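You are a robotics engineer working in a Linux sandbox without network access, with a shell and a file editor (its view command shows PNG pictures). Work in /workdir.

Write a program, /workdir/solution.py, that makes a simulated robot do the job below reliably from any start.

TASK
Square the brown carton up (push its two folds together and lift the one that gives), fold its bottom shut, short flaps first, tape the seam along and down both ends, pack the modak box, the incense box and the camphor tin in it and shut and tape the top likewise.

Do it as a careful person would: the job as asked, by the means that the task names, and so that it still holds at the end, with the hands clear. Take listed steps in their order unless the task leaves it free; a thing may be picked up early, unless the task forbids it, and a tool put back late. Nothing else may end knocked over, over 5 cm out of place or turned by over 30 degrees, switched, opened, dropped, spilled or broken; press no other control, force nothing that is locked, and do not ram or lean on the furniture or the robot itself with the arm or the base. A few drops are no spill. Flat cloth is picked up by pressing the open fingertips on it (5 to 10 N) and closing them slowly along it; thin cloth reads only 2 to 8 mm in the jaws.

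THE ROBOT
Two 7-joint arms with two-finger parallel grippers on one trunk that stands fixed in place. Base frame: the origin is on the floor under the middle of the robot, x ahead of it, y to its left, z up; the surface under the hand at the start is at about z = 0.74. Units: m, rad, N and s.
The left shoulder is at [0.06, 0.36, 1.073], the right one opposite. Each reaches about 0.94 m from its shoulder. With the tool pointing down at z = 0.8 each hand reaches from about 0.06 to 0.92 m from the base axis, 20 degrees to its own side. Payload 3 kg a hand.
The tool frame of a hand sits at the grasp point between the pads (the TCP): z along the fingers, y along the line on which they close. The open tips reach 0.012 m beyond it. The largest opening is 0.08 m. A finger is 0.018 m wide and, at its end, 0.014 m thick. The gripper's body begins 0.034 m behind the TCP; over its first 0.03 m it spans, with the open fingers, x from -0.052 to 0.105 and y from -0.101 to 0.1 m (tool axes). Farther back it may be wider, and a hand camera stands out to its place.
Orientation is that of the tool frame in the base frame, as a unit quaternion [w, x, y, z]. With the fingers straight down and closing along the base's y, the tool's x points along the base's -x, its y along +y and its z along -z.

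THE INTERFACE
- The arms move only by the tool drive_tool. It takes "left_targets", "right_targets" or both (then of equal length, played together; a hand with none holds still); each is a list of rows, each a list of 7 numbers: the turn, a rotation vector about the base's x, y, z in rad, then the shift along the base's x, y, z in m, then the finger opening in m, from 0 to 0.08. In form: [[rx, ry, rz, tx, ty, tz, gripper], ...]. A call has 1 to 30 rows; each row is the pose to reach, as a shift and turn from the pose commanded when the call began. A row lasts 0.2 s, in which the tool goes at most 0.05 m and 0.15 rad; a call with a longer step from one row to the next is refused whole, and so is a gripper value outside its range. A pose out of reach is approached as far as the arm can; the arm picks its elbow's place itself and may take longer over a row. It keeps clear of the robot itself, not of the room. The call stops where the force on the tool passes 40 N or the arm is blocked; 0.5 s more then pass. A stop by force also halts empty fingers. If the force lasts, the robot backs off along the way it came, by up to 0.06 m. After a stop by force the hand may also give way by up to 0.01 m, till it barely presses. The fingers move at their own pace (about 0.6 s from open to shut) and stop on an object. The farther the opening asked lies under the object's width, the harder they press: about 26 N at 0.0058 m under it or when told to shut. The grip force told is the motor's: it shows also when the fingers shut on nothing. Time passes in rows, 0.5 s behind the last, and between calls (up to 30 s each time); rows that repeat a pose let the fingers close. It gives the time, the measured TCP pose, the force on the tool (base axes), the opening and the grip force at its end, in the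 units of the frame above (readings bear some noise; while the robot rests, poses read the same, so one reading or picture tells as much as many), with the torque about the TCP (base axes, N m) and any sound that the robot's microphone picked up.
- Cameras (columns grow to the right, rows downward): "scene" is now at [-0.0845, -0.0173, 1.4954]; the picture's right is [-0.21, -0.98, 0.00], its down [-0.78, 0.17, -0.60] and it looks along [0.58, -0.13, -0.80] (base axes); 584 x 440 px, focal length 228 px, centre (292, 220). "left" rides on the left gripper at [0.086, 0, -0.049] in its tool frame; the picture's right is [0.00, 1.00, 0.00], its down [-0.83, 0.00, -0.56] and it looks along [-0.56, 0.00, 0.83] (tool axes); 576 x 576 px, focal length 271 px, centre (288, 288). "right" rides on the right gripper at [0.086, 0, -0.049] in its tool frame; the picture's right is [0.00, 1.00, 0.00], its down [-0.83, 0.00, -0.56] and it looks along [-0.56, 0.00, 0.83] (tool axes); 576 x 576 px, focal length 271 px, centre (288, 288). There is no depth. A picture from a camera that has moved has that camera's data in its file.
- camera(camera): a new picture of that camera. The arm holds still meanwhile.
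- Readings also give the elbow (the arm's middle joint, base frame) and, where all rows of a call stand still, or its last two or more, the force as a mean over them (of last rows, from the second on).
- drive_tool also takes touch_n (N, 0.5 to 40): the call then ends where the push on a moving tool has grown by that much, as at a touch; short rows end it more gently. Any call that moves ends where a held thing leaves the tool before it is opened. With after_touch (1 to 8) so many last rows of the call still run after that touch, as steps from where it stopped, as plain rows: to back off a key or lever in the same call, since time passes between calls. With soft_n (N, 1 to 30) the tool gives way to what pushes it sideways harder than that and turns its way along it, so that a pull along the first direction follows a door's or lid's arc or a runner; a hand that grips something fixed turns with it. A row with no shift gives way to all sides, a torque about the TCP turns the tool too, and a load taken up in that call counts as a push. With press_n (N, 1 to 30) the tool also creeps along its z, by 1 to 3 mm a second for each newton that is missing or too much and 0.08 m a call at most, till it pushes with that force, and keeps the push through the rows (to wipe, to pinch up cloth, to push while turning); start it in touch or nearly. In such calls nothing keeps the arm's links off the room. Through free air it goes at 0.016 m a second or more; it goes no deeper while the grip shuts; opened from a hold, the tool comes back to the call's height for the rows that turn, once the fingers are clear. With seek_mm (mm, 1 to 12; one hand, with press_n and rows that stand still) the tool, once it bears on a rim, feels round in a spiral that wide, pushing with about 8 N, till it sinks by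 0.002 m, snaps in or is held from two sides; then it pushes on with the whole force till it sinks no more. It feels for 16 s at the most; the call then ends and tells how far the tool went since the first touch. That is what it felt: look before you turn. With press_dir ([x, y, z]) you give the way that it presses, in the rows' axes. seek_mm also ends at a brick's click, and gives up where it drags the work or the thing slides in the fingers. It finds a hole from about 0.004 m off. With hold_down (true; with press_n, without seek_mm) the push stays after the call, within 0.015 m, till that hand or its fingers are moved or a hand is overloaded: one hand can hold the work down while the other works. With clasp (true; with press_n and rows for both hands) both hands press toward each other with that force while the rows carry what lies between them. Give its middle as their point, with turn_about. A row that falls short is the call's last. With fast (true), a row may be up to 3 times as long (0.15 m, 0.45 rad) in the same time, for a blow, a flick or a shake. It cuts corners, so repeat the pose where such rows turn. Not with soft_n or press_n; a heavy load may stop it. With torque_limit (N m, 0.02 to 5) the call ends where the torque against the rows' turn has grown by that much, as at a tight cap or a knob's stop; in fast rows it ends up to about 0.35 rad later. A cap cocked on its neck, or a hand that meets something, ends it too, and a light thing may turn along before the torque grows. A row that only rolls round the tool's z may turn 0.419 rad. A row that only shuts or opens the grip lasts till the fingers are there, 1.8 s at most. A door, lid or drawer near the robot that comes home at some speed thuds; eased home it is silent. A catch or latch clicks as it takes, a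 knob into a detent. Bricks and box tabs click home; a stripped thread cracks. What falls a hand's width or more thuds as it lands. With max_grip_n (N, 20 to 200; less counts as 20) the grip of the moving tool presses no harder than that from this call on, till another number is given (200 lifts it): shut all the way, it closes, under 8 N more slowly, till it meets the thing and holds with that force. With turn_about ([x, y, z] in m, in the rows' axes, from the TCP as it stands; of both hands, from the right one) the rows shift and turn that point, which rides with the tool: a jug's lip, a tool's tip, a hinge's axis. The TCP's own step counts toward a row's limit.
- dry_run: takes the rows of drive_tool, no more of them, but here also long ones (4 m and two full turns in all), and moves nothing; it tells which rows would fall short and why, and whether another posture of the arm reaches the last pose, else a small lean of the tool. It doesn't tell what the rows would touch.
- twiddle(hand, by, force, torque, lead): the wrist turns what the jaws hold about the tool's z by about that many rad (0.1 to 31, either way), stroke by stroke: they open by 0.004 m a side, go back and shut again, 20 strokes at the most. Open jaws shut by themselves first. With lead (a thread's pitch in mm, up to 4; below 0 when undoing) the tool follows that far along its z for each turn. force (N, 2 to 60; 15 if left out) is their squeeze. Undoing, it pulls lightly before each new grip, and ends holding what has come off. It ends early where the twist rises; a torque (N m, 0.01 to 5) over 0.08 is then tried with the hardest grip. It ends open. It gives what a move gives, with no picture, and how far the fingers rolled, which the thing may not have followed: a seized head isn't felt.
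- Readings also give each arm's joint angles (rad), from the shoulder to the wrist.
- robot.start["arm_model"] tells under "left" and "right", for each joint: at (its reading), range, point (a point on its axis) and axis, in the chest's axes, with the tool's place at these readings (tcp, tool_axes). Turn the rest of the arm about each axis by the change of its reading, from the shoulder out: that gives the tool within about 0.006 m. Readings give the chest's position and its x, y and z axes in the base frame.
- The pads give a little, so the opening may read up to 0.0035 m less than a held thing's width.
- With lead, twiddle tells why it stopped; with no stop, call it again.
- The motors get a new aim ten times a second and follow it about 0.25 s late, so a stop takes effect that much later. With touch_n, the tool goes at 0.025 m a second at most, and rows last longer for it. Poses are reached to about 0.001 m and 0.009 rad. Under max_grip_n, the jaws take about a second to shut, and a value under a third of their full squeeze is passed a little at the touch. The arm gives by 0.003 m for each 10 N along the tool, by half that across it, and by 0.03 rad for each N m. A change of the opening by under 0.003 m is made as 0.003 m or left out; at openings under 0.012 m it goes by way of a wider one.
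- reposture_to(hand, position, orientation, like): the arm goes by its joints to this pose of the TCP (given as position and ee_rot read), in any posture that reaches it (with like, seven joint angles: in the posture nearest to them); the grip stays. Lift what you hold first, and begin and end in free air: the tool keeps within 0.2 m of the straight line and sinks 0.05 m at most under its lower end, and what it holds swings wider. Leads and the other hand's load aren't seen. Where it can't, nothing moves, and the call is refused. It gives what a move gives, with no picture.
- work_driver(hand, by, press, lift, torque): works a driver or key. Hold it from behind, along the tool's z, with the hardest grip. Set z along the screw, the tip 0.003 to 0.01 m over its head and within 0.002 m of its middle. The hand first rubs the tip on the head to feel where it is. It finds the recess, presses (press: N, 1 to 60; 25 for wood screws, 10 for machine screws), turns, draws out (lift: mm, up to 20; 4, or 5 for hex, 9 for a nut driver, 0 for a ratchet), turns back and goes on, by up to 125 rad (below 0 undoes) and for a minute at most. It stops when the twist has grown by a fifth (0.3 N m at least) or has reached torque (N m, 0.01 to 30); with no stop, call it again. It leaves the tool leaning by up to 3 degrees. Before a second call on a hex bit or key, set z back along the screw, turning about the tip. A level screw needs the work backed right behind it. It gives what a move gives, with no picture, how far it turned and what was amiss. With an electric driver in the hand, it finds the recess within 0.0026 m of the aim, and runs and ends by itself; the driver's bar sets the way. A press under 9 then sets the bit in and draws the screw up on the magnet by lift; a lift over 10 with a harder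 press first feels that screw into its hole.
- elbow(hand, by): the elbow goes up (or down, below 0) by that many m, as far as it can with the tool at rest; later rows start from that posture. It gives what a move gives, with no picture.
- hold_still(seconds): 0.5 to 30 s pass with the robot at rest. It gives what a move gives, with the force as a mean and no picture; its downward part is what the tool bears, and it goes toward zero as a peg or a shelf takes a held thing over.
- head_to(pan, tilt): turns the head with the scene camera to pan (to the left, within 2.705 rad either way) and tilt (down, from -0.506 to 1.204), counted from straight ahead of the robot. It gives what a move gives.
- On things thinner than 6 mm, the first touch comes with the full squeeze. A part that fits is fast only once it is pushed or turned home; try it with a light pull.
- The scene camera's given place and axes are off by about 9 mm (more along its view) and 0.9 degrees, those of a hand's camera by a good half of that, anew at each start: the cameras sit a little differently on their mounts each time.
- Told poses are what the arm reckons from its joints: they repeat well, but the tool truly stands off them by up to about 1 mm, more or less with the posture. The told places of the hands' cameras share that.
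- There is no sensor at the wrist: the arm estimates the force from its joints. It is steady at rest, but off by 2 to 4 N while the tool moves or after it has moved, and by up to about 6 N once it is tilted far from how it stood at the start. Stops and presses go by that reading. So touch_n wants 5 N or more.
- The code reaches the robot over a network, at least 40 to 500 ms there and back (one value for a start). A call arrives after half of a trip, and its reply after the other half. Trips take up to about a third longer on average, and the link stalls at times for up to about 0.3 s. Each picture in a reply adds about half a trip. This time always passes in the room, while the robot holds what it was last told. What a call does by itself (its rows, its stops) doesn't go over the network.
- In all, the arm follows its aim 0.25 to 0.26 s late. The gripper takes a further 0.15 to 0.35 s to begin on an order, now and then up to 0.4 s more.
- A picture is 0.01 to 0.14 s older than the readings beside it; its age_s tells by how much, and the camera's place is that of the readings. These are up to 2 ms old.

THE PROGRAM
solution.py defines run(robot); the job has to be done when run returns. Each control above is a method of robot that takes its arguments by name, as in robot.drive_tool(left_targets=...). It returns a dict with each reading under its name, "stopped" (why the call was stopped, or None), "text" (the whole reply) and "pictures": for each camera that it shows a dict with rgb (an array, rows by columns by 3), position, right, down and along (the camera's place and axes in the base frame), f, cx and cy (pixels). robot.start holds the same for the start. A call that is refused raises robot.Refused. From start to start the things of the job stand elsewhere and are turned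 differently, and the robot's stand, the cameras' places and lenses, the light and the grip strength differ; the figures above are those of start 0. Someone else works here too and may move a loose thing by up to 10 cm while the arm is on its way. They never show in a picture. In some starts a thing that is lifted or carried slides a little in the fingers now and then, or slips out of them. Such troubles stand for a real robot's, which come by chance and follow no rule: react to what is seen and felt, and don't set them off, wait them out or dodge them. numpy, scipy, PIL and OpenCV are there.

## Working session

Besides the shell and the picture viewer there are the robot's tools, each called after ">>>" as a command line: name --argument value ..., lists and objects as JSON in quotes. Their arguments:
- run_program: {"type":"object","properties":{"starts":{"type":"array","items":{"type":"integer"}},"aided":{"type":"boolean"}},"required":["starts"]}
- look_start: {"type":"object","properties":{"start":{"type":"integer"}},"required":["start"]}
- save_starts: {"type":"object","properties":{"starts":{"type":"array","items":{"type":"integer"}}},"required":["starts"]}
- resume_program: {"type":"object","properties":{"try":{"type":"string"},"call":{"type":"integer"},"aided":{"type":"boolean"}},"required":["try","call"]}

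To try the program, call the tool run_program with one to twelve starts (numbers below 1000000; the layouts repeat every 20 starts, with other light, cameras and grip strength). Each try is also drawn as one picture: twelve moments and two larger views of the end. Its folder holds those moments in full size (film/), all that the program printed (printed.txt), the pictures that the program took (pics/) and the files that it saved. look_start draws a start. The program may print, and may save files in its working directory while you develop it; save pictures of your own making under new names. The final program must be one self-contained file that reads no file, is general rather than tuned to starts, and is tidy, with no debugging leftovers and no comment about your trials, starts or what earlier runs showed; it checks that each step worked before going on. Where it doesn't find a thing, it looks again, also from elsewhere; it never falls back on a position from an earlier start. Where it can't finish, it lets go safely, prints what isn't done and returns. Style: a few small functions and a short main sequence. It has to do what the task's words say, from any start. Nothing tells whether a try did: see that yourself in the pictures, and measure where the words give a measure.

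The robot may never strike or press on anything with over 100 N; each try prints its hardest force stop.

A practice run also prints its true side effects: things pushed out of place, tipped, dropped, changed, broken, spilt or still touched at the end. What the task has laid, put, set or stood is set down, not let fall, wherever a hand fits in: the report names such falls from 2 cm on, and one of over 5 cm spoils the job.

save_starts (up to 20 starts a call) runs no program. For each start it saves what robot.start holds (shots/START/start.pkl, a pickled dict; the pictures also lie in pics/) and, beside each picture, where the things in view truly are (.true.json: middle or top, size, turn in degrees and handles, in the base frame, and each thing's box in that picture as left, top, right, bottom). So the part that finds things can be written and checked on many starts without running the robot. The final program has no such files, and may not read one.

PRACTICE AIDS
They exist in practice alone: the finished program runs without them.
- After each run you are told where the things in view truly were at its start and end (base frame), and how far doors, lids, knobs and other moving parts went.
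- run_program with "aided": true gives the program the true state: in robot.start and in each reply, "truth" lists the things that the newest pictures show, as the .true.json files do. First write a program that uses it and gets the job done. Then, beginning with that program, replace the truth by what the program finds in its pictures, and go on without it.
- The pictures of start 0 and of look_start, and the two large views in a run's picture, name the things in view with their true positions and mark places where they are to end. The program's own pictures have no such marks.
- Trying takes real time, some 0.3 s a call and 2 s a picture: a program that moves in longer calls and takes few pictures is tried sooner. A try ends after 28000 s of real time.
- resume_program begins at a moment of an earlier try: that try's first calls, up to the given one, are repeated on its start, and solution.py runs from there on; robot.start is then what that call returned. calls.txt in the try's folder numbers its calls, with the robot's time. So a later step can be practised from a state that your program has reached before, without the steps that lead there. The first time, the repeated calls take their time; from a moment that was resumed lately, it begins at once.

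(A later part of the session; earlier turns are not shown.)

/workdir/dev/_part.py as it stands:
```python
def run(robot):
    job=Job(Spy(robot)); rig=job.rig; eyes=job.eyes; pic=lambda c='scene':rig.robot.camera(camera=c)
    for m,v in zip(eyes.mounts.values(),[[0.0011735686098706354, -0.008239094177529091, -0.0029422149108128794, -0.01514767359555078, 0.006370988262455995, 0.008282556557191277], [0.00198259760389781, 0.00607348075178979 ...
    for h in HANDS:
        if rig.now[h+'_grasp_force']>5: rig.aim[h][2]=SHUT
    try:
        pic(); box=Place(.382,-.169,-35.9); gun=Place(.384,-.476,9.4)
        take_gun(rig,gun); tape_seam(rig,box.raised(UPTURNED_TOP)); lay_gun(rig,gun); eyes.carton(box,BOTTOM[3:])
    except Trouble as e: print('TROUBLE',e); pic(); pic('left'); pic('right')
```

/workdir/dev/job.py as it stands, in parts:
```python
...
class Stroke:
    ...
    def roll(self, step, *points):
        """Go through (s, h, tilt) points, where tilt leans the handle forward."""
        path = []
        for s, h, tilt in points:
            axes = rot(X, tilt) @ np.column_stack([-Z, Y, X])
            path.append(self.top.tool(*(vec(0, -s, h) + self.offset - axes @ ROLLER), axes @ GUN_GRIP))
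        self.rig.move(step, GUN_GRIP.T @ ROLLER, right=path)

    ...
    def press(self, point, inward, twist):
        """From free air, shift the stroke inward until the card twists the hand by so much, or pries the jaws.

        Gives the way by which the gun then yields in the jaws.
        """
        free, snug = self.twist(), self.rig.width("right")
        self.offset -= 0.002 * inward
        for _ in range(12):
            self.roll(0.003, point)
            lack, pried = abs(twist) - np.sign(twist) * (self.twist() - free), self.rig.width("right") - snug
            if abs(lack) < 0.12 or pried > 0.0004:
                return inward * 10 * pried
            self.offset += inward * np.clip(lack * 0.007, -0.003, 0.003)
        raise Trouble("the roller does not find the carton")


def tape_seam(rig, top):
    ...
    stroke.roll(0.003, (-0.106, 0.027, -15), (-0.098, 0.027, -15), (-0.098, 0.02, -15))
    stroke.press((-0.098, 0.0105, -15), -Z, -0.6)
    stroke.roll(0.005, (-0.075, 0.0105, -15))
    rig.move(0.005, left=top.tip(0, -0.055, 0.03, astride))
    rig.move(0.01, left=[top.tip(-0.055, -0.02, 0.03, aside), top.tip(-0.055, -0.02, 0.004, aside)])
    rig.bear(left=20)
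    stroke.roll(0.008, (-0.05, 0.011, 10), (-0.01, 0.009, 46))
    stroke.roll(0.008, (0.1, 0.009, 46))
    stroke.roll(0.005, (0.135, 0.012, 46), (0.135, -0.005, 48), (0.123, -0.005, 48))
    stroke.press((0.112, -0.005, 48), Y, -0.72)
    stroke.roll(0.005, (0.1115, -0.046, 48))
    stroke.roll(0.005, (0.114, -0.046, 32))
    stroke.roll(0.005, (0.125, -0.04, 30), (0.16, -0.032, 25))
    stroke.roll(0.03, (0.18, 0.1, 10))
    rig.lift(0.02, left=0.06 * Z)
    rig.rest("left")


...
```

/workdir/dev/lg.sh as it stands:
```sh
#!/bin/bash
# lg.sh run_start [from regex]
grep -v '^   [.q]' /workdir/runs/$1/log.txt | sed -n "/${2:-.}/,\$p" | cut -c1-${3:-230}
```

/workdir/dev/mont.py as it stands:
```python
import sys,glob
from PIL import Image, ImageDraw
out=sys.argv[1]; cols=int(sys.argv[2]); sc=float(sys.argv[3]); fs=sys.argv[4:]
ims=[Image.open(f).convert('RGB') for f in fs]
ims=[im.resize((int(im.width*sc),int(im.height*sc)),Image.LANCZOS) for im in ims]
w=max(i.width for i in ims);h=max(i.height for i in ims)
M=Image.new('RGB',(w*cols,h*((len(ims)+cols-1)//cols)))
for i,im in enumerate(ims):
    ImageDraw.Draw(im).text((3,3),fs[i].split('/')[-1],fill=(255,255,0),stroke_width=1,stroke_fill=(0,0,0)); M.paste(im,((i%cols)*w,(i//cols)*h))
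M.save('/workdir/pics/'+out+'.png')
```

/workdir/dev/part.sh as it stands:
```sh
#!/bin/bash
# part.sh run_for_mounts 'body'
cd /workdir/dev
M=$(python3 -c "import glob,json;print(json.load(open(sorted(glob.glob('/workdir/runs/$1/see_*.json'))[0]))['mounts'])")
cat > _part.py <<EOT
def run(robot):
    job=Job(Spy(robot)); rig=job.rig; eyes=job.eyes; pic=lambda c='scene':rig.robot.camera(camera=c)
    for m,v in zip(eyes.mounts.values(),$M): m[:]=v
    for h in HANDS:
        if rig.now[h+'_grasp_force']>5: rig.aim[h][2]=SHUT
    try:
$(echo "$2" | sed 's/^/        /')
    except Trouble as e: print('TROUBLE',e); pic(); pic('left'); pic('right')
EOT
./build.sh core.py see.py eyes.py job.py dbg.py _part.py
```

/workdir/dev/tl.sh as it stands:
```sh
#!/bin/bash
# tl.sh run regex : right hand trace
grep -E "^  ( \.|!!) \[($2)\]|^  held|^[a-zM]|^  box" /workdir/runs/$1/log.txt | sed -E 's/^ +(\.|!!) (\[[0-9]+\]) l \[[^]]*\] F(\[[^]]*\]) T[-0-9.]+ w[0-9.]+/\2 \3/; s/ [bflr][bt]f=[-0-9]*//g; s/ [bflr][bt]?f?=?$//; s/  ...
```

>>> resume_program --try "064_start26" --call 159 --aided true

```text
start 26: the program ran to its end; ended at 367 s after 48 calls; force stops 0; side effects: none; picture: runs/066_start26/film.png
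truly, at the start (base frame, m): brown carton middle [0.385, -0.109, 0.742], turned -91.0 degrees; modak box middle [0.305, 0.196, 0.76], turned -77.0 degrees; brown carton inside top [0.343, -0.107, 0.813], turned -91.0 degrees; incense box middle [0.386, 0.178, 0.755], turned -94.0 degrees; camphor tin middle [0.511, 0.123, 0.757], turned -80.0 degrees; carton leaflet middle [0.693, -0.1, 0.873], turned -82.0 degrees; brown carton back top flap middle [0.465, -0.251, 0.751], turned to 0.0 degrees (shut 90.0, open 0.0); brown carton front top flap middle [0.469, -0.111, 0.742], turned to 0.0 degrees (shut 90.0, open 0.0); brown carton left top flap middle [0.466, -0.08, 0.748], turned to 0.0 degrees (shut 90.0, open 0.0); brown carton back wall middle [0.382, -0.248, 0.751], turned to 178.0 degrees (shut 90.0, open 0.0); brown carton left wall middle [0.386, -0.078, 0.748], turned to 2.0 degrees (shut 90.0, open 0.0); red tape gun middle [0.433, -0.449, 0.769], turned 10.0 degrees; brown carton back bottom flap middle [0.298, -0.246, 0.751], turned to 0.0 degrees (shut 90.0, open 0.0); brown carton front bottom flap middle [0.301, -0.106, 0.742], turned to 0.0 degrees (shut 90.0, open 0.0); brown carton left bottom flap middle [0.306, -0.076, 0.748], turned to 0.0 degrees (shut 90.0, open 0.0)
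truly, at the end (base frame, m): brown carton middle [0.321, -0.125, 0.859], turned -126.0 degrees; modak box middle [0.305, 0.196, 0.76], turned -77.0 degrees; brown carton inside top [0.38, -0.166, 0.901], turned -126.0 degrees; incense box middle [0.386, 0.178, 0.755], turned -94.0 degrees; camphor tin middle [0.511, 0.123, 0.757], turned -80.0 degrees; brown carton right bottom flap middle [0.34, -0.224, 0.903], turned to 90.0 degrees (shut 90.0, open 0.0); brown carton left bottom flap middle [0.415, -0.114, 0.903], turned to 90.0 degrees (shut 90.0, open 0.0); brown carton back bottom flap middle [0.405, -0.193, 0.907], turned to 90.2 degrees (shut 90.0, open 0.0); brown carton front bottom flap middle [0.35, -0.145, 0.907], turned to 90.3 degrees (shut 90.0, open 0.0); brown carton right wall middle [0.318, -0.252, 0.859], turned to 87.4 degrees (shut 90.0, open 0.0); brown carton left wall middle [0.437, -0.086, 0.859], turned to 87.4 degrees (shut 90.0, open 0.0); brown carton back wall middle [0.434, -0.213, 0.859], turned to 92.6 degrees (shut 90.0, open 0.0); brown carton right top flap middle [0.319, -0.251, 0.779], turned to 0.7 degrees (shut 90.0, open 0.0); brown carton left top flap middle [0.438, -0.086, 0.779], turned to -1.0 degrees (shut 90.0, open 0.0); carton leaflet middle [0.693, -0.1, 0.873], turned -82.0 degrees; brown carton front top flap middle [0.322, -0.125, 0.775], turned to 1.8 degrees (shut 90.0, open 0.0)
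truly, parts that move: brown carton back top flap turns from 90 (shut) to 0 (open) degrees: 0 at the start, -1.3 to 0.9 on the way, 0.9 at the end; brown carton front top flap turns from 90 (shut) to 0 (open) degrees: 0 at the start, 0 to 2.9 on the way, 1.8 at the end; brown carton left top flap turns from 90 (shut) to 0 (open) degrees: 0 at the start, -1.1 to 0 on the way, -1 at the end; brown carton back wall turns from 90 (shut) to 0 (open) degrees: 178 at the start, 92.5 to 178 on the way, 92.6 at the end; brown carton left wall turns from 90 (shut) to 0 (open) degrees: 2 at the start, 2 to 87.5 on the way, 87.4 at the end; brown carton back bottom flap turns from 90 (shut) to 0 (open) degrees: 0 at the start, 0 to 90.3 on the way, 90.2 at the end; brown carton front bottom flap turns from 90 (shut) to 0 (open) degrees: 0 at the start, 0 to 90.3 on the way, 90.3 at the end; brown carton left bottom flap turns from 90 (shut) to 0 (open) degrees: 0 at the start, 0 to 90 on the way, 90 at the end
```

```bash
cd /workdir/dev; ./tl.sh 066_start26 '1[2-9]|2[0-9]|3[0-9]'
```

```text
 held 4 red tape gun [-49. 18. 21. 36. -0. -15.] w0.0219
take_gun 1-5 F3/5 G23
[12] [ 2. -2. 21.] r [0.516 0.016 1.042] F[-2. -0. -4.] T-0.01 w0.0219 (0.378,-0.169,0.859,-35) 
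[13] [ 2. -1. 20.] r [ 0.502 -0.003 1.042] F[-1. 1. -5.] T0.06 w0.0219 (0.378,-0.169,0.859,-35) 
[14] [ 3. -1. 20.] r [ 0.495 -0.013 1.042] F[-1. 2. -5.] T0.44 w0.0219 (0.378,-0.169,0.859,-35) 
[15] [ 2. -1. 21.] r [ 0.493 -0.016 1.042] F[-1. 3. -5.] T0.54 w0.0221 (0.378,-0.169,0.859,-35) rip
[16] [ 3. -1. 21.] r [ 0.492 -0.018 1.042] F[-1. 4. -5.] T0.54 w0.0224 (0.378,-0.169,0.859,-35) 
[17] [ 2. -1. 21.] r [ 0.49 -0.02 1.093] F[-0. 3. -4.] T0.46 w0.0227 (0.378,-0.169,0.859,-35) rip
[18] [ 2. -1. 21.] r [ 0.489 -0.021 1.107] F[-1. -1. -4.] T0.05 w0.0219 (0.378,-0.169,0.859,-35) 
[19] [ 3. -1. 20.] r [ 0.489 -0.022 1.1 ] F[-1. 0. 1.] T-0.20 w0.0219 (0.378,-0.169,0.859,-35) rip
[20] [ 2. -1. 21.] r [ 0.489 -0.022 1.099] F[-0. 1. 4.] T-0.52 w0.0219 (0.378,-0.169,0.859,-35) 
[21] [ 2. -0. 21.] r [ 0.476 -0.04 1.099] F[-2. 1. 3.] T-0.52 w0.0219 (0.378,-0.169,0.859,-35) rip
[22] [-1. 0. -0.] r [ 0.476 -0.04 1.099] F[-1. 1. 3.] T-0.58 w0.0219 (0.378,-0.169,0.859,-35) 
[23] [ 1. -0. 13.] r [ 0.476 -0.04 1.099] F[-2. -0. 3.] T-0.59 w0.0219 (0.379,-0.169,0.859,-36) 
[24] [ 1. -1. 16.] r [ 0.476 -0.04 1.099] F[-2. -0. 3.] T-0.59 w0.0219 (0.378,-0.169,0.859,-35) 
[25] [-1. 2. 22.] r [ 0.476 -0.04 1.099] F[-2. -0. 2.] T-0.57 w0.0219 (0.379,-0.169,0.859,-36) 
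[26] [-0. 1. 22.] r [ 0.341 -0.227 1.094] F[-1. 1. 3.] T0.66 w0.0219 (0.379,-0.170,0.859,-35) rip, rip, rip
[27] [ 0. 1. 21.] r [ 0.32 -0.256 1.077] F[-1. -0. 3.] T0.46 w0.0219 (0.379,-0.170,0.859,-35) rip
[28] [-0. 1. 22.] r [ 0.255 -0.344 1.077] F[1. 0. 3.] T0.46 w0.0219 (0.379,-0.170,0.859,-36) rip, rip
[29] [-0. 1. 22.] r [ 0.239 -0.367 1.058] F[ 1. -2. -3.] T-0.32 w0.0219 (0.379,-0.170,0.859,-35) 
[30] [-0. 1. 22.] r [ 0.244 -0.36 1.057] F[-1. -5. -4.] T-0.72 w0.0224 (0.379,-0.170,0.859,-35) 
[31] [-0. 1. 22.] r [ 0.244 -0.36 1.017] F[-1. -3. -2.] T-0.85 w0.0224 (0.379,-0.170,0.859,-35) 
[32] [ 0. 1. 22.] r [ 0.271 -0.323 1.045] F[-2. -7. -1.] T-0.76 w0.0227 (0.379,-0.170,0.859,-35) snap
[33] [-0. 1. 22.] r [ 0.257 -0.342 1.066] F[-1. -0. -4.] T-0.13 w0.0227 (0.379,-0.170,0.859,-35) 
[34] [ 1. 1. 22.] r [ 0.276 -0.316 1.204] F[-1. -2. -5.] T-0.05 w0.0219 (0.379,-0.170,0.859,-35) 
[35] [ 2. -1. -0.] r [ 0.276 -0.316 1.205] F[-2. -1. -5.] T-0.09 w0.0219 (0.378,-0.169,0.859,-36) 
[36] [ 1. -1. -0.] r [ 0.277 -0.316 1.205] F[-1. -2. -4.] T-0.07 w0.0219 (0.378,-0.169,0.859,-36) 
tape_seam 5-37 F22/8 l(0.01, 1) 15:r 17:r 19:r 21:r 26:rrr 27:r 28:rr 32:snap
 held 38 red tape gun [-50. 18. 26. 33. 0. -17.] w0.0219
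[38] [-1. 1. 1.] r [ 0.395 -0.475 0.785] F[-0. -1. -2.] T0.24 w0.0219 (0.378,-0.169,0.859,-36) 
[39] [-1. 1. 2.] r [ 0.384 -0.476 0.771] F[-1. -0. 1.] T0.14 w0.0219 (0.378,-0.169,0.859,-36) 
lay_gun 37-41 F2/2
 box 48 0.380 -0.168 -35.8 top0.167 a87 [82. 85. 85. 84.] T q 94 94 (0.378,-0.169,0.859,-36) rw=87
```

```bash
cd /workdir/dev; grep -n "tape_seam\|take_gun" ../runs/064_start35/log.txt | cut -c1-200; ./tl.sh 064_start35 '18[0-9]|19[0-9]|20[0-9]' | grep -v "^[a-zM]\|box" | head -50; python3 mont.py a 2 0.7 ../runs/066_start26/pics/*_left.png ../runs/066_start26/pics/2[4-9]*_right.png
```

```text
203:take_gun 147-151 F2/4 G44
231:take_gun 170-174 F2/6 G44
300:tape_seam 174-209 F20/13 l(0.01, 1) 184:rr 192:r 197:rrr 198:r 199:rr 202:r 203:r 204:snap
597:take_gun 408-412 F2/5 G44
652:tape_seam 412-440 F20/15 l(0.08, 1) 419:r 420:snap, rr 425:r 429:rrr 430:r 431:rr 433:r 434:rsnap, r 435:snap
 held 150 red tape gun [-49. 17. 18. 38. -0. -14.] w0.0218
[180] [-1. -0. 19.] r [0.513 0.016 1.037] F[-1. -1. -7.] T0.02 w0.0218 (0.376,-0.168,0.859,-35) 
[181] [-1. 0. 20.] r [ 0.5 -0.003 1.036] F[-2. 0. -5.] T0.04 w0.0218 (0.376,-0.168,0.859,-35) 
[182] [-0. -0. 19.] r [ 0.492 -0.013 1.034] F[-1. 4. -5.] T0.64 w0.0218 (0.376,-0.168,0.859,-35) 
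[183] [-1. -1. 19.] r [ 0.491 -0.015 1.035] F[-4. 5. -4.] T0.92 w0.0218 (0.376,-0.168,0.859,-35) 
[184] [-1. 0. 19.] r [ 0.49 -0.017 1.093] F[-2. 3. -2.] T0.37 w0.0218 (0.376,-0.168,0.859,-35) rip, rip
[185] [-0. 0. 19.] r [ 0.485 -0.022 1.107] F[-2. -1. -3.] T0.02 w0.0218 (0.376,-0.168,0.859,-35) 
[186] [ 0. 0. 19.] r [ 0.486 -0.022 1.099] F[-4. 0. -4.] T0.01 w0.0218 (0.376,-0.168,0.859,-35) 
[187] [-0. 0. 19.] r [ 0.485 -0.022 1.098] F[-3. 0. 2.] T-0.35 w0.0218 (0.376,-0.168,0.859,-35) 
[188] [-0. -0. 19.] r [ 0.486 -0.022 1.097] F[-2. 3. 6.] T-0.71 w0.0218 (0.376,-0.168,0.859,-35) 
[189] [-0. -0. 19.] r [ 0.485 -0.022 1.098] F[-2. 1. 2.] T-0.39 w0.0218 (0.376,-0.168,0.859,-35) 
[190] [-0. -0. 19.] r [ 0.485 -0.021 1.097] F[-2. 1. 7.] T-0.43 w0.0218 (0.376,-0.168,0.859,-35) 
[191] [-0. 0. 19.] r [ 0.486 -0.021 1.097] F[-3. 3. 8.] T-0.63 w0.0218 (0.376,-0.168,0.859,-35) 
[192] [-0. 0. 19.] r [ 0.473 -0.04 1.097] F[-3. 1. 7.] T-0.77 w0.0218 (0.376,-0.168,0.859,-35) rip
[193] [1. 1. 1.] r [ 0.473 -0.041 1.097] F[-3. 1. 8.] T-0.74 w0.0218 (0.376,-0.168,0.859,-35) 
[194] [ 0. 0. 11.] r [ 0.473 -0.041 1.096] F[-3. 1. 6.] T-0.90 w0.0218 (0.377,-0.169,0.859,-35) 
[195] [-1. 1. 17.] r [ 0.472 -0.041 1.096] F[-3. 1. 5.] T-0.92 w0.0218 (0.377,-0.169,0.859,-35) 
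[196] [-1. 1. 20.] r [ 0.472 -0.041 1.096] F[-3. 1. 5.] T-0.89 w0.0218 (0.377,-0.169,0.859,-35) 
[197] [-0. 2. 20.] r [ 0.339 -0.228 1.091] F[-3. -1. 9.] T1.07 w0.0218 (0.377,-0.169,0.859,-35) rip, rip, rip
[198] [ 0. 1. 20.] r [ 0.319 -0.256 1.074] F[-4. -1. 5.] T1.08 w0.0218 (0.377,-0.169,0.859,-35) rip
[199] [-1. 2. 19.] r [ 0.255 -0.345 1.074] F[-4. 0. 3.] T1.24 w0.0218 (0.377,-0.169,0.859,-35) rip, rip
[200] [-1. 1. 19.] r [ 0.241 -0.365 1.057] F[-2. -0. -5.] T-0.19 w0.0218 (0.377,-0.169,0.859,-35) 
[201] [ 1. 1. 19.] r [ 0.246 -0.358 1.058] F[-3. -4. -5.] T-0.66 w0.0218 (0.377,-0.169,0.859,-35) 
[202] [ 0. 2. 19.] r [ 0.247 -0.357 1.058] F[-3. -5. -5.] T-0.83 w0.0218 (0.377,-0.169,0.859,-35) rip
[203] [-1. 2. 20.] r [ 0.247 -0.357 1.01 ] F[-5. -7. -5.] T-0.77 w0.0218 (0.377,-0.169,0.859,-35) rip
[204] [ 0. 5. 20.] r [ 0.269 -0.326 1.034] F[ -2. -13. 4.] T-1.00 w0.0221 (0.379,-0.167,0.859,-34) snap
[205] [-1. 4. 20.] r [ 0.258 -0.342 1.055] F[-3. 1. -4.] T-0.15 w0.0218 (0.379,-0.167,0.859,-34) 
[206] [ 0. 4. 20.] r [ 0.275 -0.317 1.201] F[-4. -2. -6.] T0.08 w0.0218 (0.378,-0.167,0.859,-35) 
[207] [ 2. -0. 2.] r [ 0.276 -0.317 1.201] F[-3. -0. -5.] T0.00 w0.0218 (0.378,-0.167,0.859,-35) 
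[208] [ 1. 1. -0.] r [ 0.276 -0.317 1.201] F[-4. -2. -8.] T-0.04 w0.0218 (0.378,-0.167,0.859,-35) 
 held 321 camphor tin [ 2. 0. 20.] w0.0470
```

View /workdir/pics/a.png

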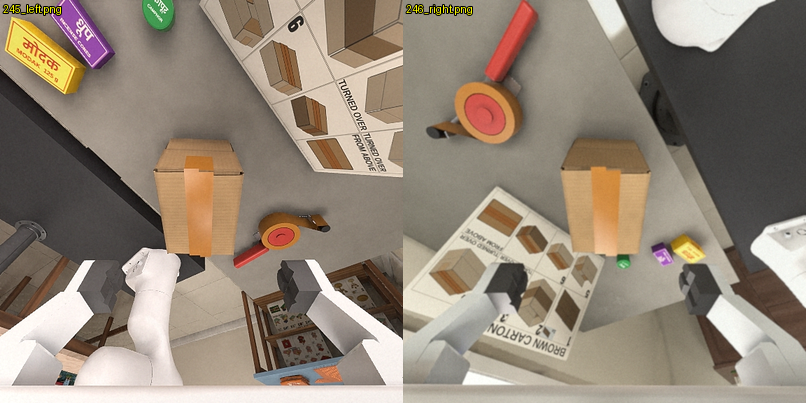

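```bash
cd /workdir/dev; grep -ho " G[0-9]*$" ../runs/0[56]*/log.txt | sort | uniq -c; python3 - <<'E'
s=open('job.py').read()
s=s.replace("pried > 0.0004","pried > 0.001")
s=s.replace("""    stroke.roll(0.005, (0.135, 0.012, 46), (0.135, -0.005, 48), (0.123, -0.005, 48))
    stroke.press((0.112, -0.005, 48), Y, -0.72)
    stroke.roll(0.005, (0.1115, -0.046, 48))
    stroke.roll(0.005, (0.114, -0.046, 32))
""","""    stroke.roll(0.005, (0.135, 0.014, 46), (0.135, -0.005, 64), (0.123, -0.005, 64))
    stroke.press((0.112, -0.005, 64), Y, -0.65)
    stroke.roll(0.005, (0.1115, -0.046, 64))
    stroke.roll(0.005, (0.113, -0.046, 46))
    stroke.roll(0.005, (0.115, -0.046, 32))
""")
open('job.py','w').write(s)
E
./part.sh 064_start26 'pic(); box=Place(.382,-.169,-35.9); gun=Place(.384,-.476,9.4)
take_gun(rig,gun); tape_seam(rig,box.raised(UPTURNED_TOP)); lay_gun(rig,gun); eyes.carton(box,BOTTOM[3:])'
```

```text
      2  G23
      1  G24
      1  G40
      1  G41
      3  G44
```

>>> resume_program --try "064_start26" --call 159 --aided true

```text
start 26: the program ran to its end; ended at 376 s after 54 calls; force stops 0; side effects: none; picture: runs/067_start26/film.png
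truly, at the start (base frame, m): brown carton middle [0.385, -0.109, 0.742], turned -91.0 degrees; modak box middle [0.305, 0.196, 0.76], turned -77.0 degrees; brown carton inside top [0.343, -0.107, 0.813], turned -91.0 degrees; incense box middle [0.386, 0.178, 0.755], turned -94.0 degrees; camphor tin middle [0.511, 0.123, 0.757], turned -80.0 degrees; carton leaflet middle [0.693, -0.1, 0.873], turned -82.0 degrees; brown carton back top flap middle [0.465, -0.251, 0.751], turned to 0.0 degrees (shut 90.0, open 0.0); brown carton front top flap middle [0.469, -0.111, 0.742], turned to 0.0 degrees (shut 90.0, open 0.0); brown carton left top flap middle [0.466, -0.08, 0.748], turned to 0.0 degrees (shut 90.0, open 0.0); brown carton back wall middle [0.382, -0.248, 0.751], turned to 178.0 degrees (shut 90.0, open 0.0); brown carton left wall middle [0.386, -0.078, 0.748], turned to 2.0 degrees (shut 90.0, open 0.0); red tape gun middle [0.433, -0.449, 0.769], turned 10.0 degrees; brown carton back bottom flap middle [0.298, -0.246, 0.751], turned to 0.0 degrees (shut 90.0, open 0.0); brown carton front bottom flap middle [0.301, -0.106, 0.742], turned to 0.0 degrees (shut 90.0, open 0.0); brown carton left bottom flap middle [0.306, -0.076, 0.748], turned to 0.0 degrees (shut 90.0, open 0.0)
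truly, at the end (base frame, m): brown carton middle [0.322, -0.125, 0.859], turned -125.0 degrees; modak box middle [0.305, 0.196, 0.76], turned -77.0 degrees; brown carton inside top [0.38, -0.167, 0.901], turned -125.0 degrees; incense box middle [0.386, 0.178, 0.755], turned -94.0 degrees; camphor tin middle [0.511, 0.123, 0.757], turned -80.0 degrees; brown carton right bottom flap middle [0.341, -0.224, 0.903], turned to 89.9 degrees (shut 90.0, open 0.0); brown carton left bottom flap middle [0.415, -0.114, 0.903], turned to 89.9 degrees (shut 90.0, open 0.0); brown carton back bottom flap middle [0.406, -0.193, 0.907], turned to 90.2 degrees (shut 90.0, open 0.0); brown carton front bottom flap middle [0.351, -0.146, 0.907], turned to 90.3 degrees (shut 90.0, open 0.0); brown carton right wall middle [0.319, -0.252, 0.859], turned to 87.4 degrees (shut 90.0, open 0.0); brown carton left wall middle [0.437, -0.086, 0.859], turned to 87.4 degrees (shut 90.0, open 0.0); brown carton back wall middle [0.435, -0.213, 0.859], turned to 92.6 degrees (shut 90.0, open 0.0); brown carton right top flap middle [0.319, -0.252, 0.779], turned to 0.7 degrees (shut 90.0, open 0.0); brown carton left top flap middle [0.438, -0.086, 0.779], turned to -1.0 degrees (shut 90.0, open 0.0); carton leaflet middle [0.693, -0.1, 0.873], turned -82.0 degrees; brown carton front top flap middle [0.322, -0.126, 0.775], turned to 1.5 degrees (shut 90.0, open 0.0)
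truly, parts that move: brown carton back top flap turns from 90 (shut) to 0 (open) degrees: 0 at the start, -1.3 to 1.4 on the way, 1.4 at the end; brown carton front top flap turns from 90 (shut) to 0 (open) degrees: 0 at the start, 0 to 2.9 on the way, 1.5 at the end; brown carton left top flap turns from 90 (shut) to 0 (open) degrees: 0 at the start, -1.1 to 0 on the way, -1 at the end; brown carton back wall turns from 90 (shut) to 0 (open) degrees: 178 at the start, 92.5 to 178 on the way, 92.6 at the end; brown carton left wall turns from 90 (shut) to 0 (open) degrees: 2 at the start, 2 to 87.5 on the way, 87.4 at the end; brown carton back bottom flap turns from 90 (shut) to 0 (open) degrees: 0 at the start, 0 to 90.3 on the way, 90.2 at the end; brown carton front bottom flap turns from 90 (shut) to 0 (open) degrees: 0 at the start, 0 to 90.3 on the way, 90.3 at the end; brown carton left bottom flap turns from 90 (shut) to 0 (open) degrees: 0 at the start, 0 to 90 on the way, 89.9 at the end
```

```bash
cd /workdir/dev; ./tl.sh 067_start26 '1[2-9]|2[0-9]|3[0-9]|4[0-3]' | cut -d' ' -f1,5- | sed 's/(0\.3[^)]*)//'; grep -A1 -E "\[3[0-9]\]" ../runs/067_start26/log.txt | grep "  q" | cut -d']' -f2
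```

```text
 tape gun [-49. 17. 21. 38. -0. -16.] w0.0219
take_gun
[12] 19.] r [ 0.502 -0.003 1.042] F[-2. 2. -4.] T-0.13 w0.0219  
[13] 20.] r [ 0.495 -0.013 1.042] F[-1. 3. -5.] T0.43 w0.0219  
[14] 20.] r [ 0.494 -0.015 1.042] F[-1. 3. -5.] T0.53 w0.0219  rip
[15] 20.] r [ 0.493 -0.017 1.043] F[-2. 4. -5.] T0.55 w0.0221  
[16] 20.] r [ 0.492 -0.017 1.043] F[-2. 4. -4.] T0.58 w0.0221  
[17] 20.] r [ 0.491 -0.019 1.043] F[-1. 4. -4.] T0.63 w0.0224  
[18] 19.] r [ 0.491 -0.019 1.043] F[-1. 4. -5.] T0.61 w0.0224  
[19] 19.] r [ 0.49 -0.02 1.042] F[-2. 4. -3.] T0.69 w0.0227  
 tape gun [-48. 21. 23. 36. -2. -15.] w0.0230
[20] 20.] r [ 0.488 -0.022 1.093] F[-1. 3. -3.] T0.72 w0.0230  rip
[21] 20.] r [ 0.489 -0.022 1.107] F[-1. -0. -4.] T0.10 w0.0219  
 tape gun [-50. 17. 23. 36. -1. -15.] w0.0219
[22] 19.] r [ 0.489 -0.021 1.1 ] F[-1. 0. 0.] T-0.13 w0.0219  rip
[23] 19.] r [ 0.489 -0.021 1.099] F[-1. 1. 4.] T-0.49 w0.0219  
[24] 19.] r [ 0.476 -0.039 1.099] F[-2. 0. 3.] T-0.44 w0.0219  rip
[25] -1.] r [ 0.475 -0.04 1.099] F[-2. -1. 5.] T-0.59 w0.0219  
[26] 11.] r [ 0.475 -0.04 1.099] F[-1. 0. 3.] T-0.58 w0.0219  
[27] r [ 0.475 -0.04 1.099] F[-0. -0. 3.] T-0.62 w0.0219  
[28] r [ 0.341 -0.227 1.093] F[-1. -0. 6.] T0.47 w0.0219  rip, rip, rip
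[29] r [ 0.32 -0.255 1.077] F[0. 1. 2.] T0.57 w0.0219  rip
[30] r [ 0.256 -0.344 1.077] F[0. 0. 3.] T0.57 w0.0221  rip, rip
[31] r [ 0.216 -0.398 1.017] F[-1. -2. -3.] T-0.39 w0.0219  
[32] r [ 0.221 -0.391 1.017] F[-1. -6. -3.] T-0.81 w0.0224  rip
[33] r [ 0.222 -0.391 1.018] F[-0. -6. -4.] T-0.81 w0.0227  
[34] 18.] r [ 0.223 -0.39 1.018] F[-1. -7. -4.] T-0.79 w0.0227  
 tape gun [-51. 13. 21. 36. 3. -14.] w0.0232
[35] r [ 0.224 -0.388 1.018] F[-1. -7. -5.] T-0.78 w0.0232  rip
[36] r [ 0.224 -0.387 0.977] F[-0. -4. -2.] T-0.76 w0.0232  rip
[37] 17.] r [ 0.249 -0.352 1.021] F[-1. -1. -4.] T-0.29 w0.0232  
[38] 16.] r [ 0.272 -0.321 1.045] F[-1. -8. 1.] T-0.60 w0.0232  snap
[39] 16.] r [ 0.26 -0.337 1.066] F[-1. -2. -5.] T-0.08 w0.0232  
 tape gun [-51. 17. 22. 35. 1. -14.] w0.0221
[40] 16.] r [ 0.278 -0.312 1.205] F[-2. -1. -5.] T0.04 w0.0221  
[41] 0.] r [ 0.278 -0.313 1.204] F[-1. -0. -5.] T-0.09 w0.0221  
[42] -1.] r [ 0.278 -0.313 1.204] F[-0. -0. -5.] T-0.06 w0.0221  
tape_seam 1) 14:r 20:r 22:r 24:r 28:rrr 29:r 30:rr 32:r 35:r 36:r 38:snap
 tape gun [-49. 18. 27. 33. -0. -17.] w0.0219
 tape gun [-51. 18. 23. 34. 1. -15.] w0.0219
lay_gun
 -0.168 -35.8 top0.167 a87 [82. 89. 85. 83.] TE q 91 91  rw=87
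 [-0.58 -0.36  0.09  2.63  0.5   2.09 -0.5 
 [-0.62 -0.18 -0.08  2.68  0.32  2.   -0.94
 [-0.61 -0.18 -0.07  2.69  0.34  1.99 -0.92
 [-0.61 -0.18 -0.06  2.69  0.35  1.99 -0.91
 [-0.6  -0.18 -0.06  2.69  0.35  1.99 -0.91
 [-0.6  -0.18 -0.06  2.69  0.36  1.99 -0.91
 [-0.59 -0.07 -0.06  2.7   0.35  1.87 -0.96
 [-0.53 -0.25  0.03  2.69  0.45  1.93 -0.56
 [-0.52 -0.31  0.18  2.64  0.52  1.96 -0.25
 [-0.55 -0.36  0.16  2.62  0.45  2.04 -0.16
```

```bash
cd /workdir/dev; grep -h "^content" ../runs/06[34]*/log.txt | cut -c1-40; ./lg.sh 064_start35 | grep -v "^  held\|^  !q" | cut -c1-170 | head -70
```

```text
content modak box 0.027350297
content modak box 0.0
content modak box 54.913525
content incense box 0.0
content incense box 22.669823
content camphor tin 0.0
content camphor tin 7.6609616
  see 4 card1 0.440 -0.181 0.1 q0.75 
  see 19 card7 0.459 -0.199 -0.5 q0.89  [  1.4 -23.9  -8.2  -0.2   0.6   0.7] [ 0.2  1.8  0.4  0.4 -0.2  0.6] [ -4.2   2.  -18.1   0.2   0.1   0.5]
  see 22 card1 0.459 -0.199 -0.5 q1.00 
  see 23 red1 0.417 -0.523 9.8 q0.79 err -3 3 -0
  see 24 yellow1 0.375 0.108 -94.2 q0.88 err 5 -2 -4
  see 25 purple1 0.475 0.108 -90.3 q0.75 err 5 -2 -0
  see 26 green1 0.573 0.107 -87.3 q1.00 err 3 -3 0
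  box 33 0.459 -0.199 -0.4 top0.013 a2 [] q 94 94 (0.459,-0.130,0.742,0) 
slide 33-40 F8/12
  box 47 0.461 -0.155 0.1 top0.013 a2 [] q 93 93 15 20 (0.461,-0.156,0.746,1) 
square_up 47-56 F27/26
  box 63 0.460 -0.190 -0.6 top0.013 a37 [] q 84 84 15 18 (0.460,-0.177,0.786,-0) rw=38
stand_upt 63-73 F15/4
  box 80 0.465 -0.161 -1.0 top0.167 a40 [-2. -2. -3. -4.] q 11 12 78 7 (0.465,-0.161,0.859,-1) rw=39
set_squar 80-87 F17/18
  box 94 0.462 -0.163 -0.4 top0.167 a87 [-1. -1. -1. -4.] q 6 17 71 85 (0.462,-0.164,0.859,-0) rw=88
fold_shor 94-98 F6/4
  box 105 0.461 -0.162 -0.1 top0.167 a87 [-1. -0. 49. 52.] q 76 78 58 37 40 (0.460,-0.163,0.859,1) lbf=54 rbf=54 rw=88
fold_long 105-120 F11/18
  box 127 0.460 -0.164 -0.9 top0.167 a87 [ 53.  43. 152.  81.] q 55 60 71 84 84 (0.460,-0.165,0.859,-1) bbf=43 fbf=53 lbf=89 rbf=88 rw=87
slide 127-132 F12/13 r(0.1, 4)
  box 139 0.381 -0.169 -35.5 top0.167 a88 [53. 52. 79. 81.] q 86 86 (0.380,-0.169,0.859,-35) bbf=50 fbf=52 ftf=5 lbf=89 rbf=88 rw=88
  see 143 red1 0.417 -0.523 9.8 q0.79 err -3 3 -0
  see 145 red1 0.421 -0.527 9.6 q0.94 err 1 -1 -0
  see 147 red1 0.421 -0.527 9.7 q0.97 err 1 -1 -0
  !! [151] l [0.42 0.2  1.08] F[1. 1. 0.] T-0.31 w0.0800 r [ 0.482 -0.516  0.85 ] F[-2. -0. -2.] T0.13 w0.0000 (0.380,-0.169,0.859,-35) bbf=50 fbf=52 ftf=5 lbf=8 stopped 
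take_gun 147-151 F2/4 G44
MISHAP stopped in row 6 (right hand): the held thing left the tool; the commanded pose is now the measured one
  box 162 0.380 -0.170 -35.5 top0.167 a88 [53. 52. 79. 80.] q 85 85 (0.380,-0.169,0.859,-35) bbf=50 fbf=52 ftf=5 lbf=89 rbf=88 rw=88
  see 166 red1 0.446 -0.535 9.3 q0.80 err -4 3 0
  see 168 red1 0.451 -0.538 9.0 q0.94 err 0 -0 0
  see 170 red1 0.451 -0.538 9.1 q0.96 err 0 -1 0
take_gun 170-174 F2/6 G44
tape_seam 174-209 F20/13 l(0.01, 1) 184:rr 192:r 197:rrr 198:r 199:rr 202:r 203:r 204:snap
lay_gun 209-213 F3/6
  box 220 0.380 -0.166 -34.9 top0.167 a87 [82. 84. 77. 90.] q 77 78 (0.378,-0.167,0.859,-35) bbf=90 fbf=90 ftf=5 lbf=90 rbf=90 rw=88
slide 220-225 F10/13 r(0.11, 4)
  box 232 0.459 -0.154 -0.5 top0.167 a88 [83. 87. 81. 81.] q 74 73 58 57 71 (0.459,-0.155,0.859,0) bbf=90 fbf=90 lbf=90 rbf=90 rw=88
turn_over 232-243 F14/13
  box 250 0.463 -0.154 -3.2 top0.098 a92 [ 2.  3. -0.  1.] q 72 62 51 41 83 (0.463,-0.154,0.790,-3) bbf=90 fbf=90 lbf=90 rbf=90 rw=88
spread_lo 250-254 F9/13
  box 261 0.463 -0.154 -0.8 top0.098 a92 [-48. -53.  -1.   0.] q 37 81 67 50 42 (0.463,-0.154,0.790,-0) btf=-47 fbf=90 ftf=-48 lbf=90 rbf=90 rw=88
content modak box 0.0
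  see 265 yellow1 0.376 0.108 -93.4 q0.92 err 6 -2 -3
  see 267 yellow1 0.371 0.110 -90.4 q0.56 err 1 0 -0
  see 269 yellow1 0.370 0.109 -90.9 q0.94 err 0 -1 -1
pack 269-278 F16/4
  box 285 0.462 -0.153 -0.8 top0.098 a92 [-48. -52.  -1.   0.] q 85 (0.462,-0.153,0.790,-0) bbf=90 btf=-47 fbf=90 ftf=-48 lbf=90 rbf=90 rw=88
content modak box 54.913525
content incense box 0.0
  see 289 purple1 0.474 0.108 -90.2 q0.75 err 4 -2 -0
  see 291 purple1 0.471 0.109 -90.1 q0.72 err 1 -1 -0
  see 293 purple1 0.471 0.109 -90.4 q0.93 err 1 -1 -0
pack 293-302 F16/4
  box 309 0.461 -0.153 -0.9 top0.098 a92 [-47. -52.  -1.   0.] q 84 (0.462,-0.153,0.790,-0) bbf=90 btf=-47 fbf=90 ftf=-48 lbf=90 rbf=90 rw=88
content incense box 22.669823
content camphor tin 0.0
  see 313 green1 0.573 0.107 -86.3 q1.00 err 3 -3 0
  see 315 green1 0.571 0.109 -91.3 q1.00 err 1 -1 0
  see 317 green1 0.571 0.108 -87.5 q0.94 err 1 -2 0
pack 317-326 F17/4
  box 333 0.461 -0.153 -0.8 top0.098 a92 [-48. -53.  -1.   1.] q 85 (0.462,-0.153,0.790,-0) bbf=90 btf=-47 fbf=90 ftf=-48 lbf=90 rbf=90 rw=88
content camphor tin 7.6609616
fold_shor 333-337 F9/18
  box 344 0.462 -0.148 -1.1 top0.098 a92 [-47. -52.  53.  50.] q 71 84 67 71 84 66 49 49 (0.462,-0.148,0.790,-1) btf=-47 fbf=90 ftf=-48 lbf=90 ltf=52 rbf=90 rtf=52 rw=88
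  !! [353] l [ 0.437 -0.02   0.862] F[1. 1. 1.] T0.20 w0.0134 r [ 0.43  -0.172  0.855] F[-1. -1.  5.] T0.14 w0.0794 (0.458,-0.158,0.790,-0) bbf=90 btf=89 fbf=90 ftf=- sto
fold_long 344-353 F11/7
MISHAP stopped in row 3 (right hand): the force on the tool passed its limit at 40 N (the readings are from after the stop); the commanded pose is now the measured one
  box 364 0.465 -0.159 -1.3 top0.098 a92 [ 43. -51.  83.  84.] q 54 63 87 74 86 87 66 61 (0.465,-0.159,0.790,-1) bbf=90 btf=42 fbf=90 ftf=-48 lbf=90 ltf=83 rbf=90 rtf=88 
fold_long 364-380 F9/18
```

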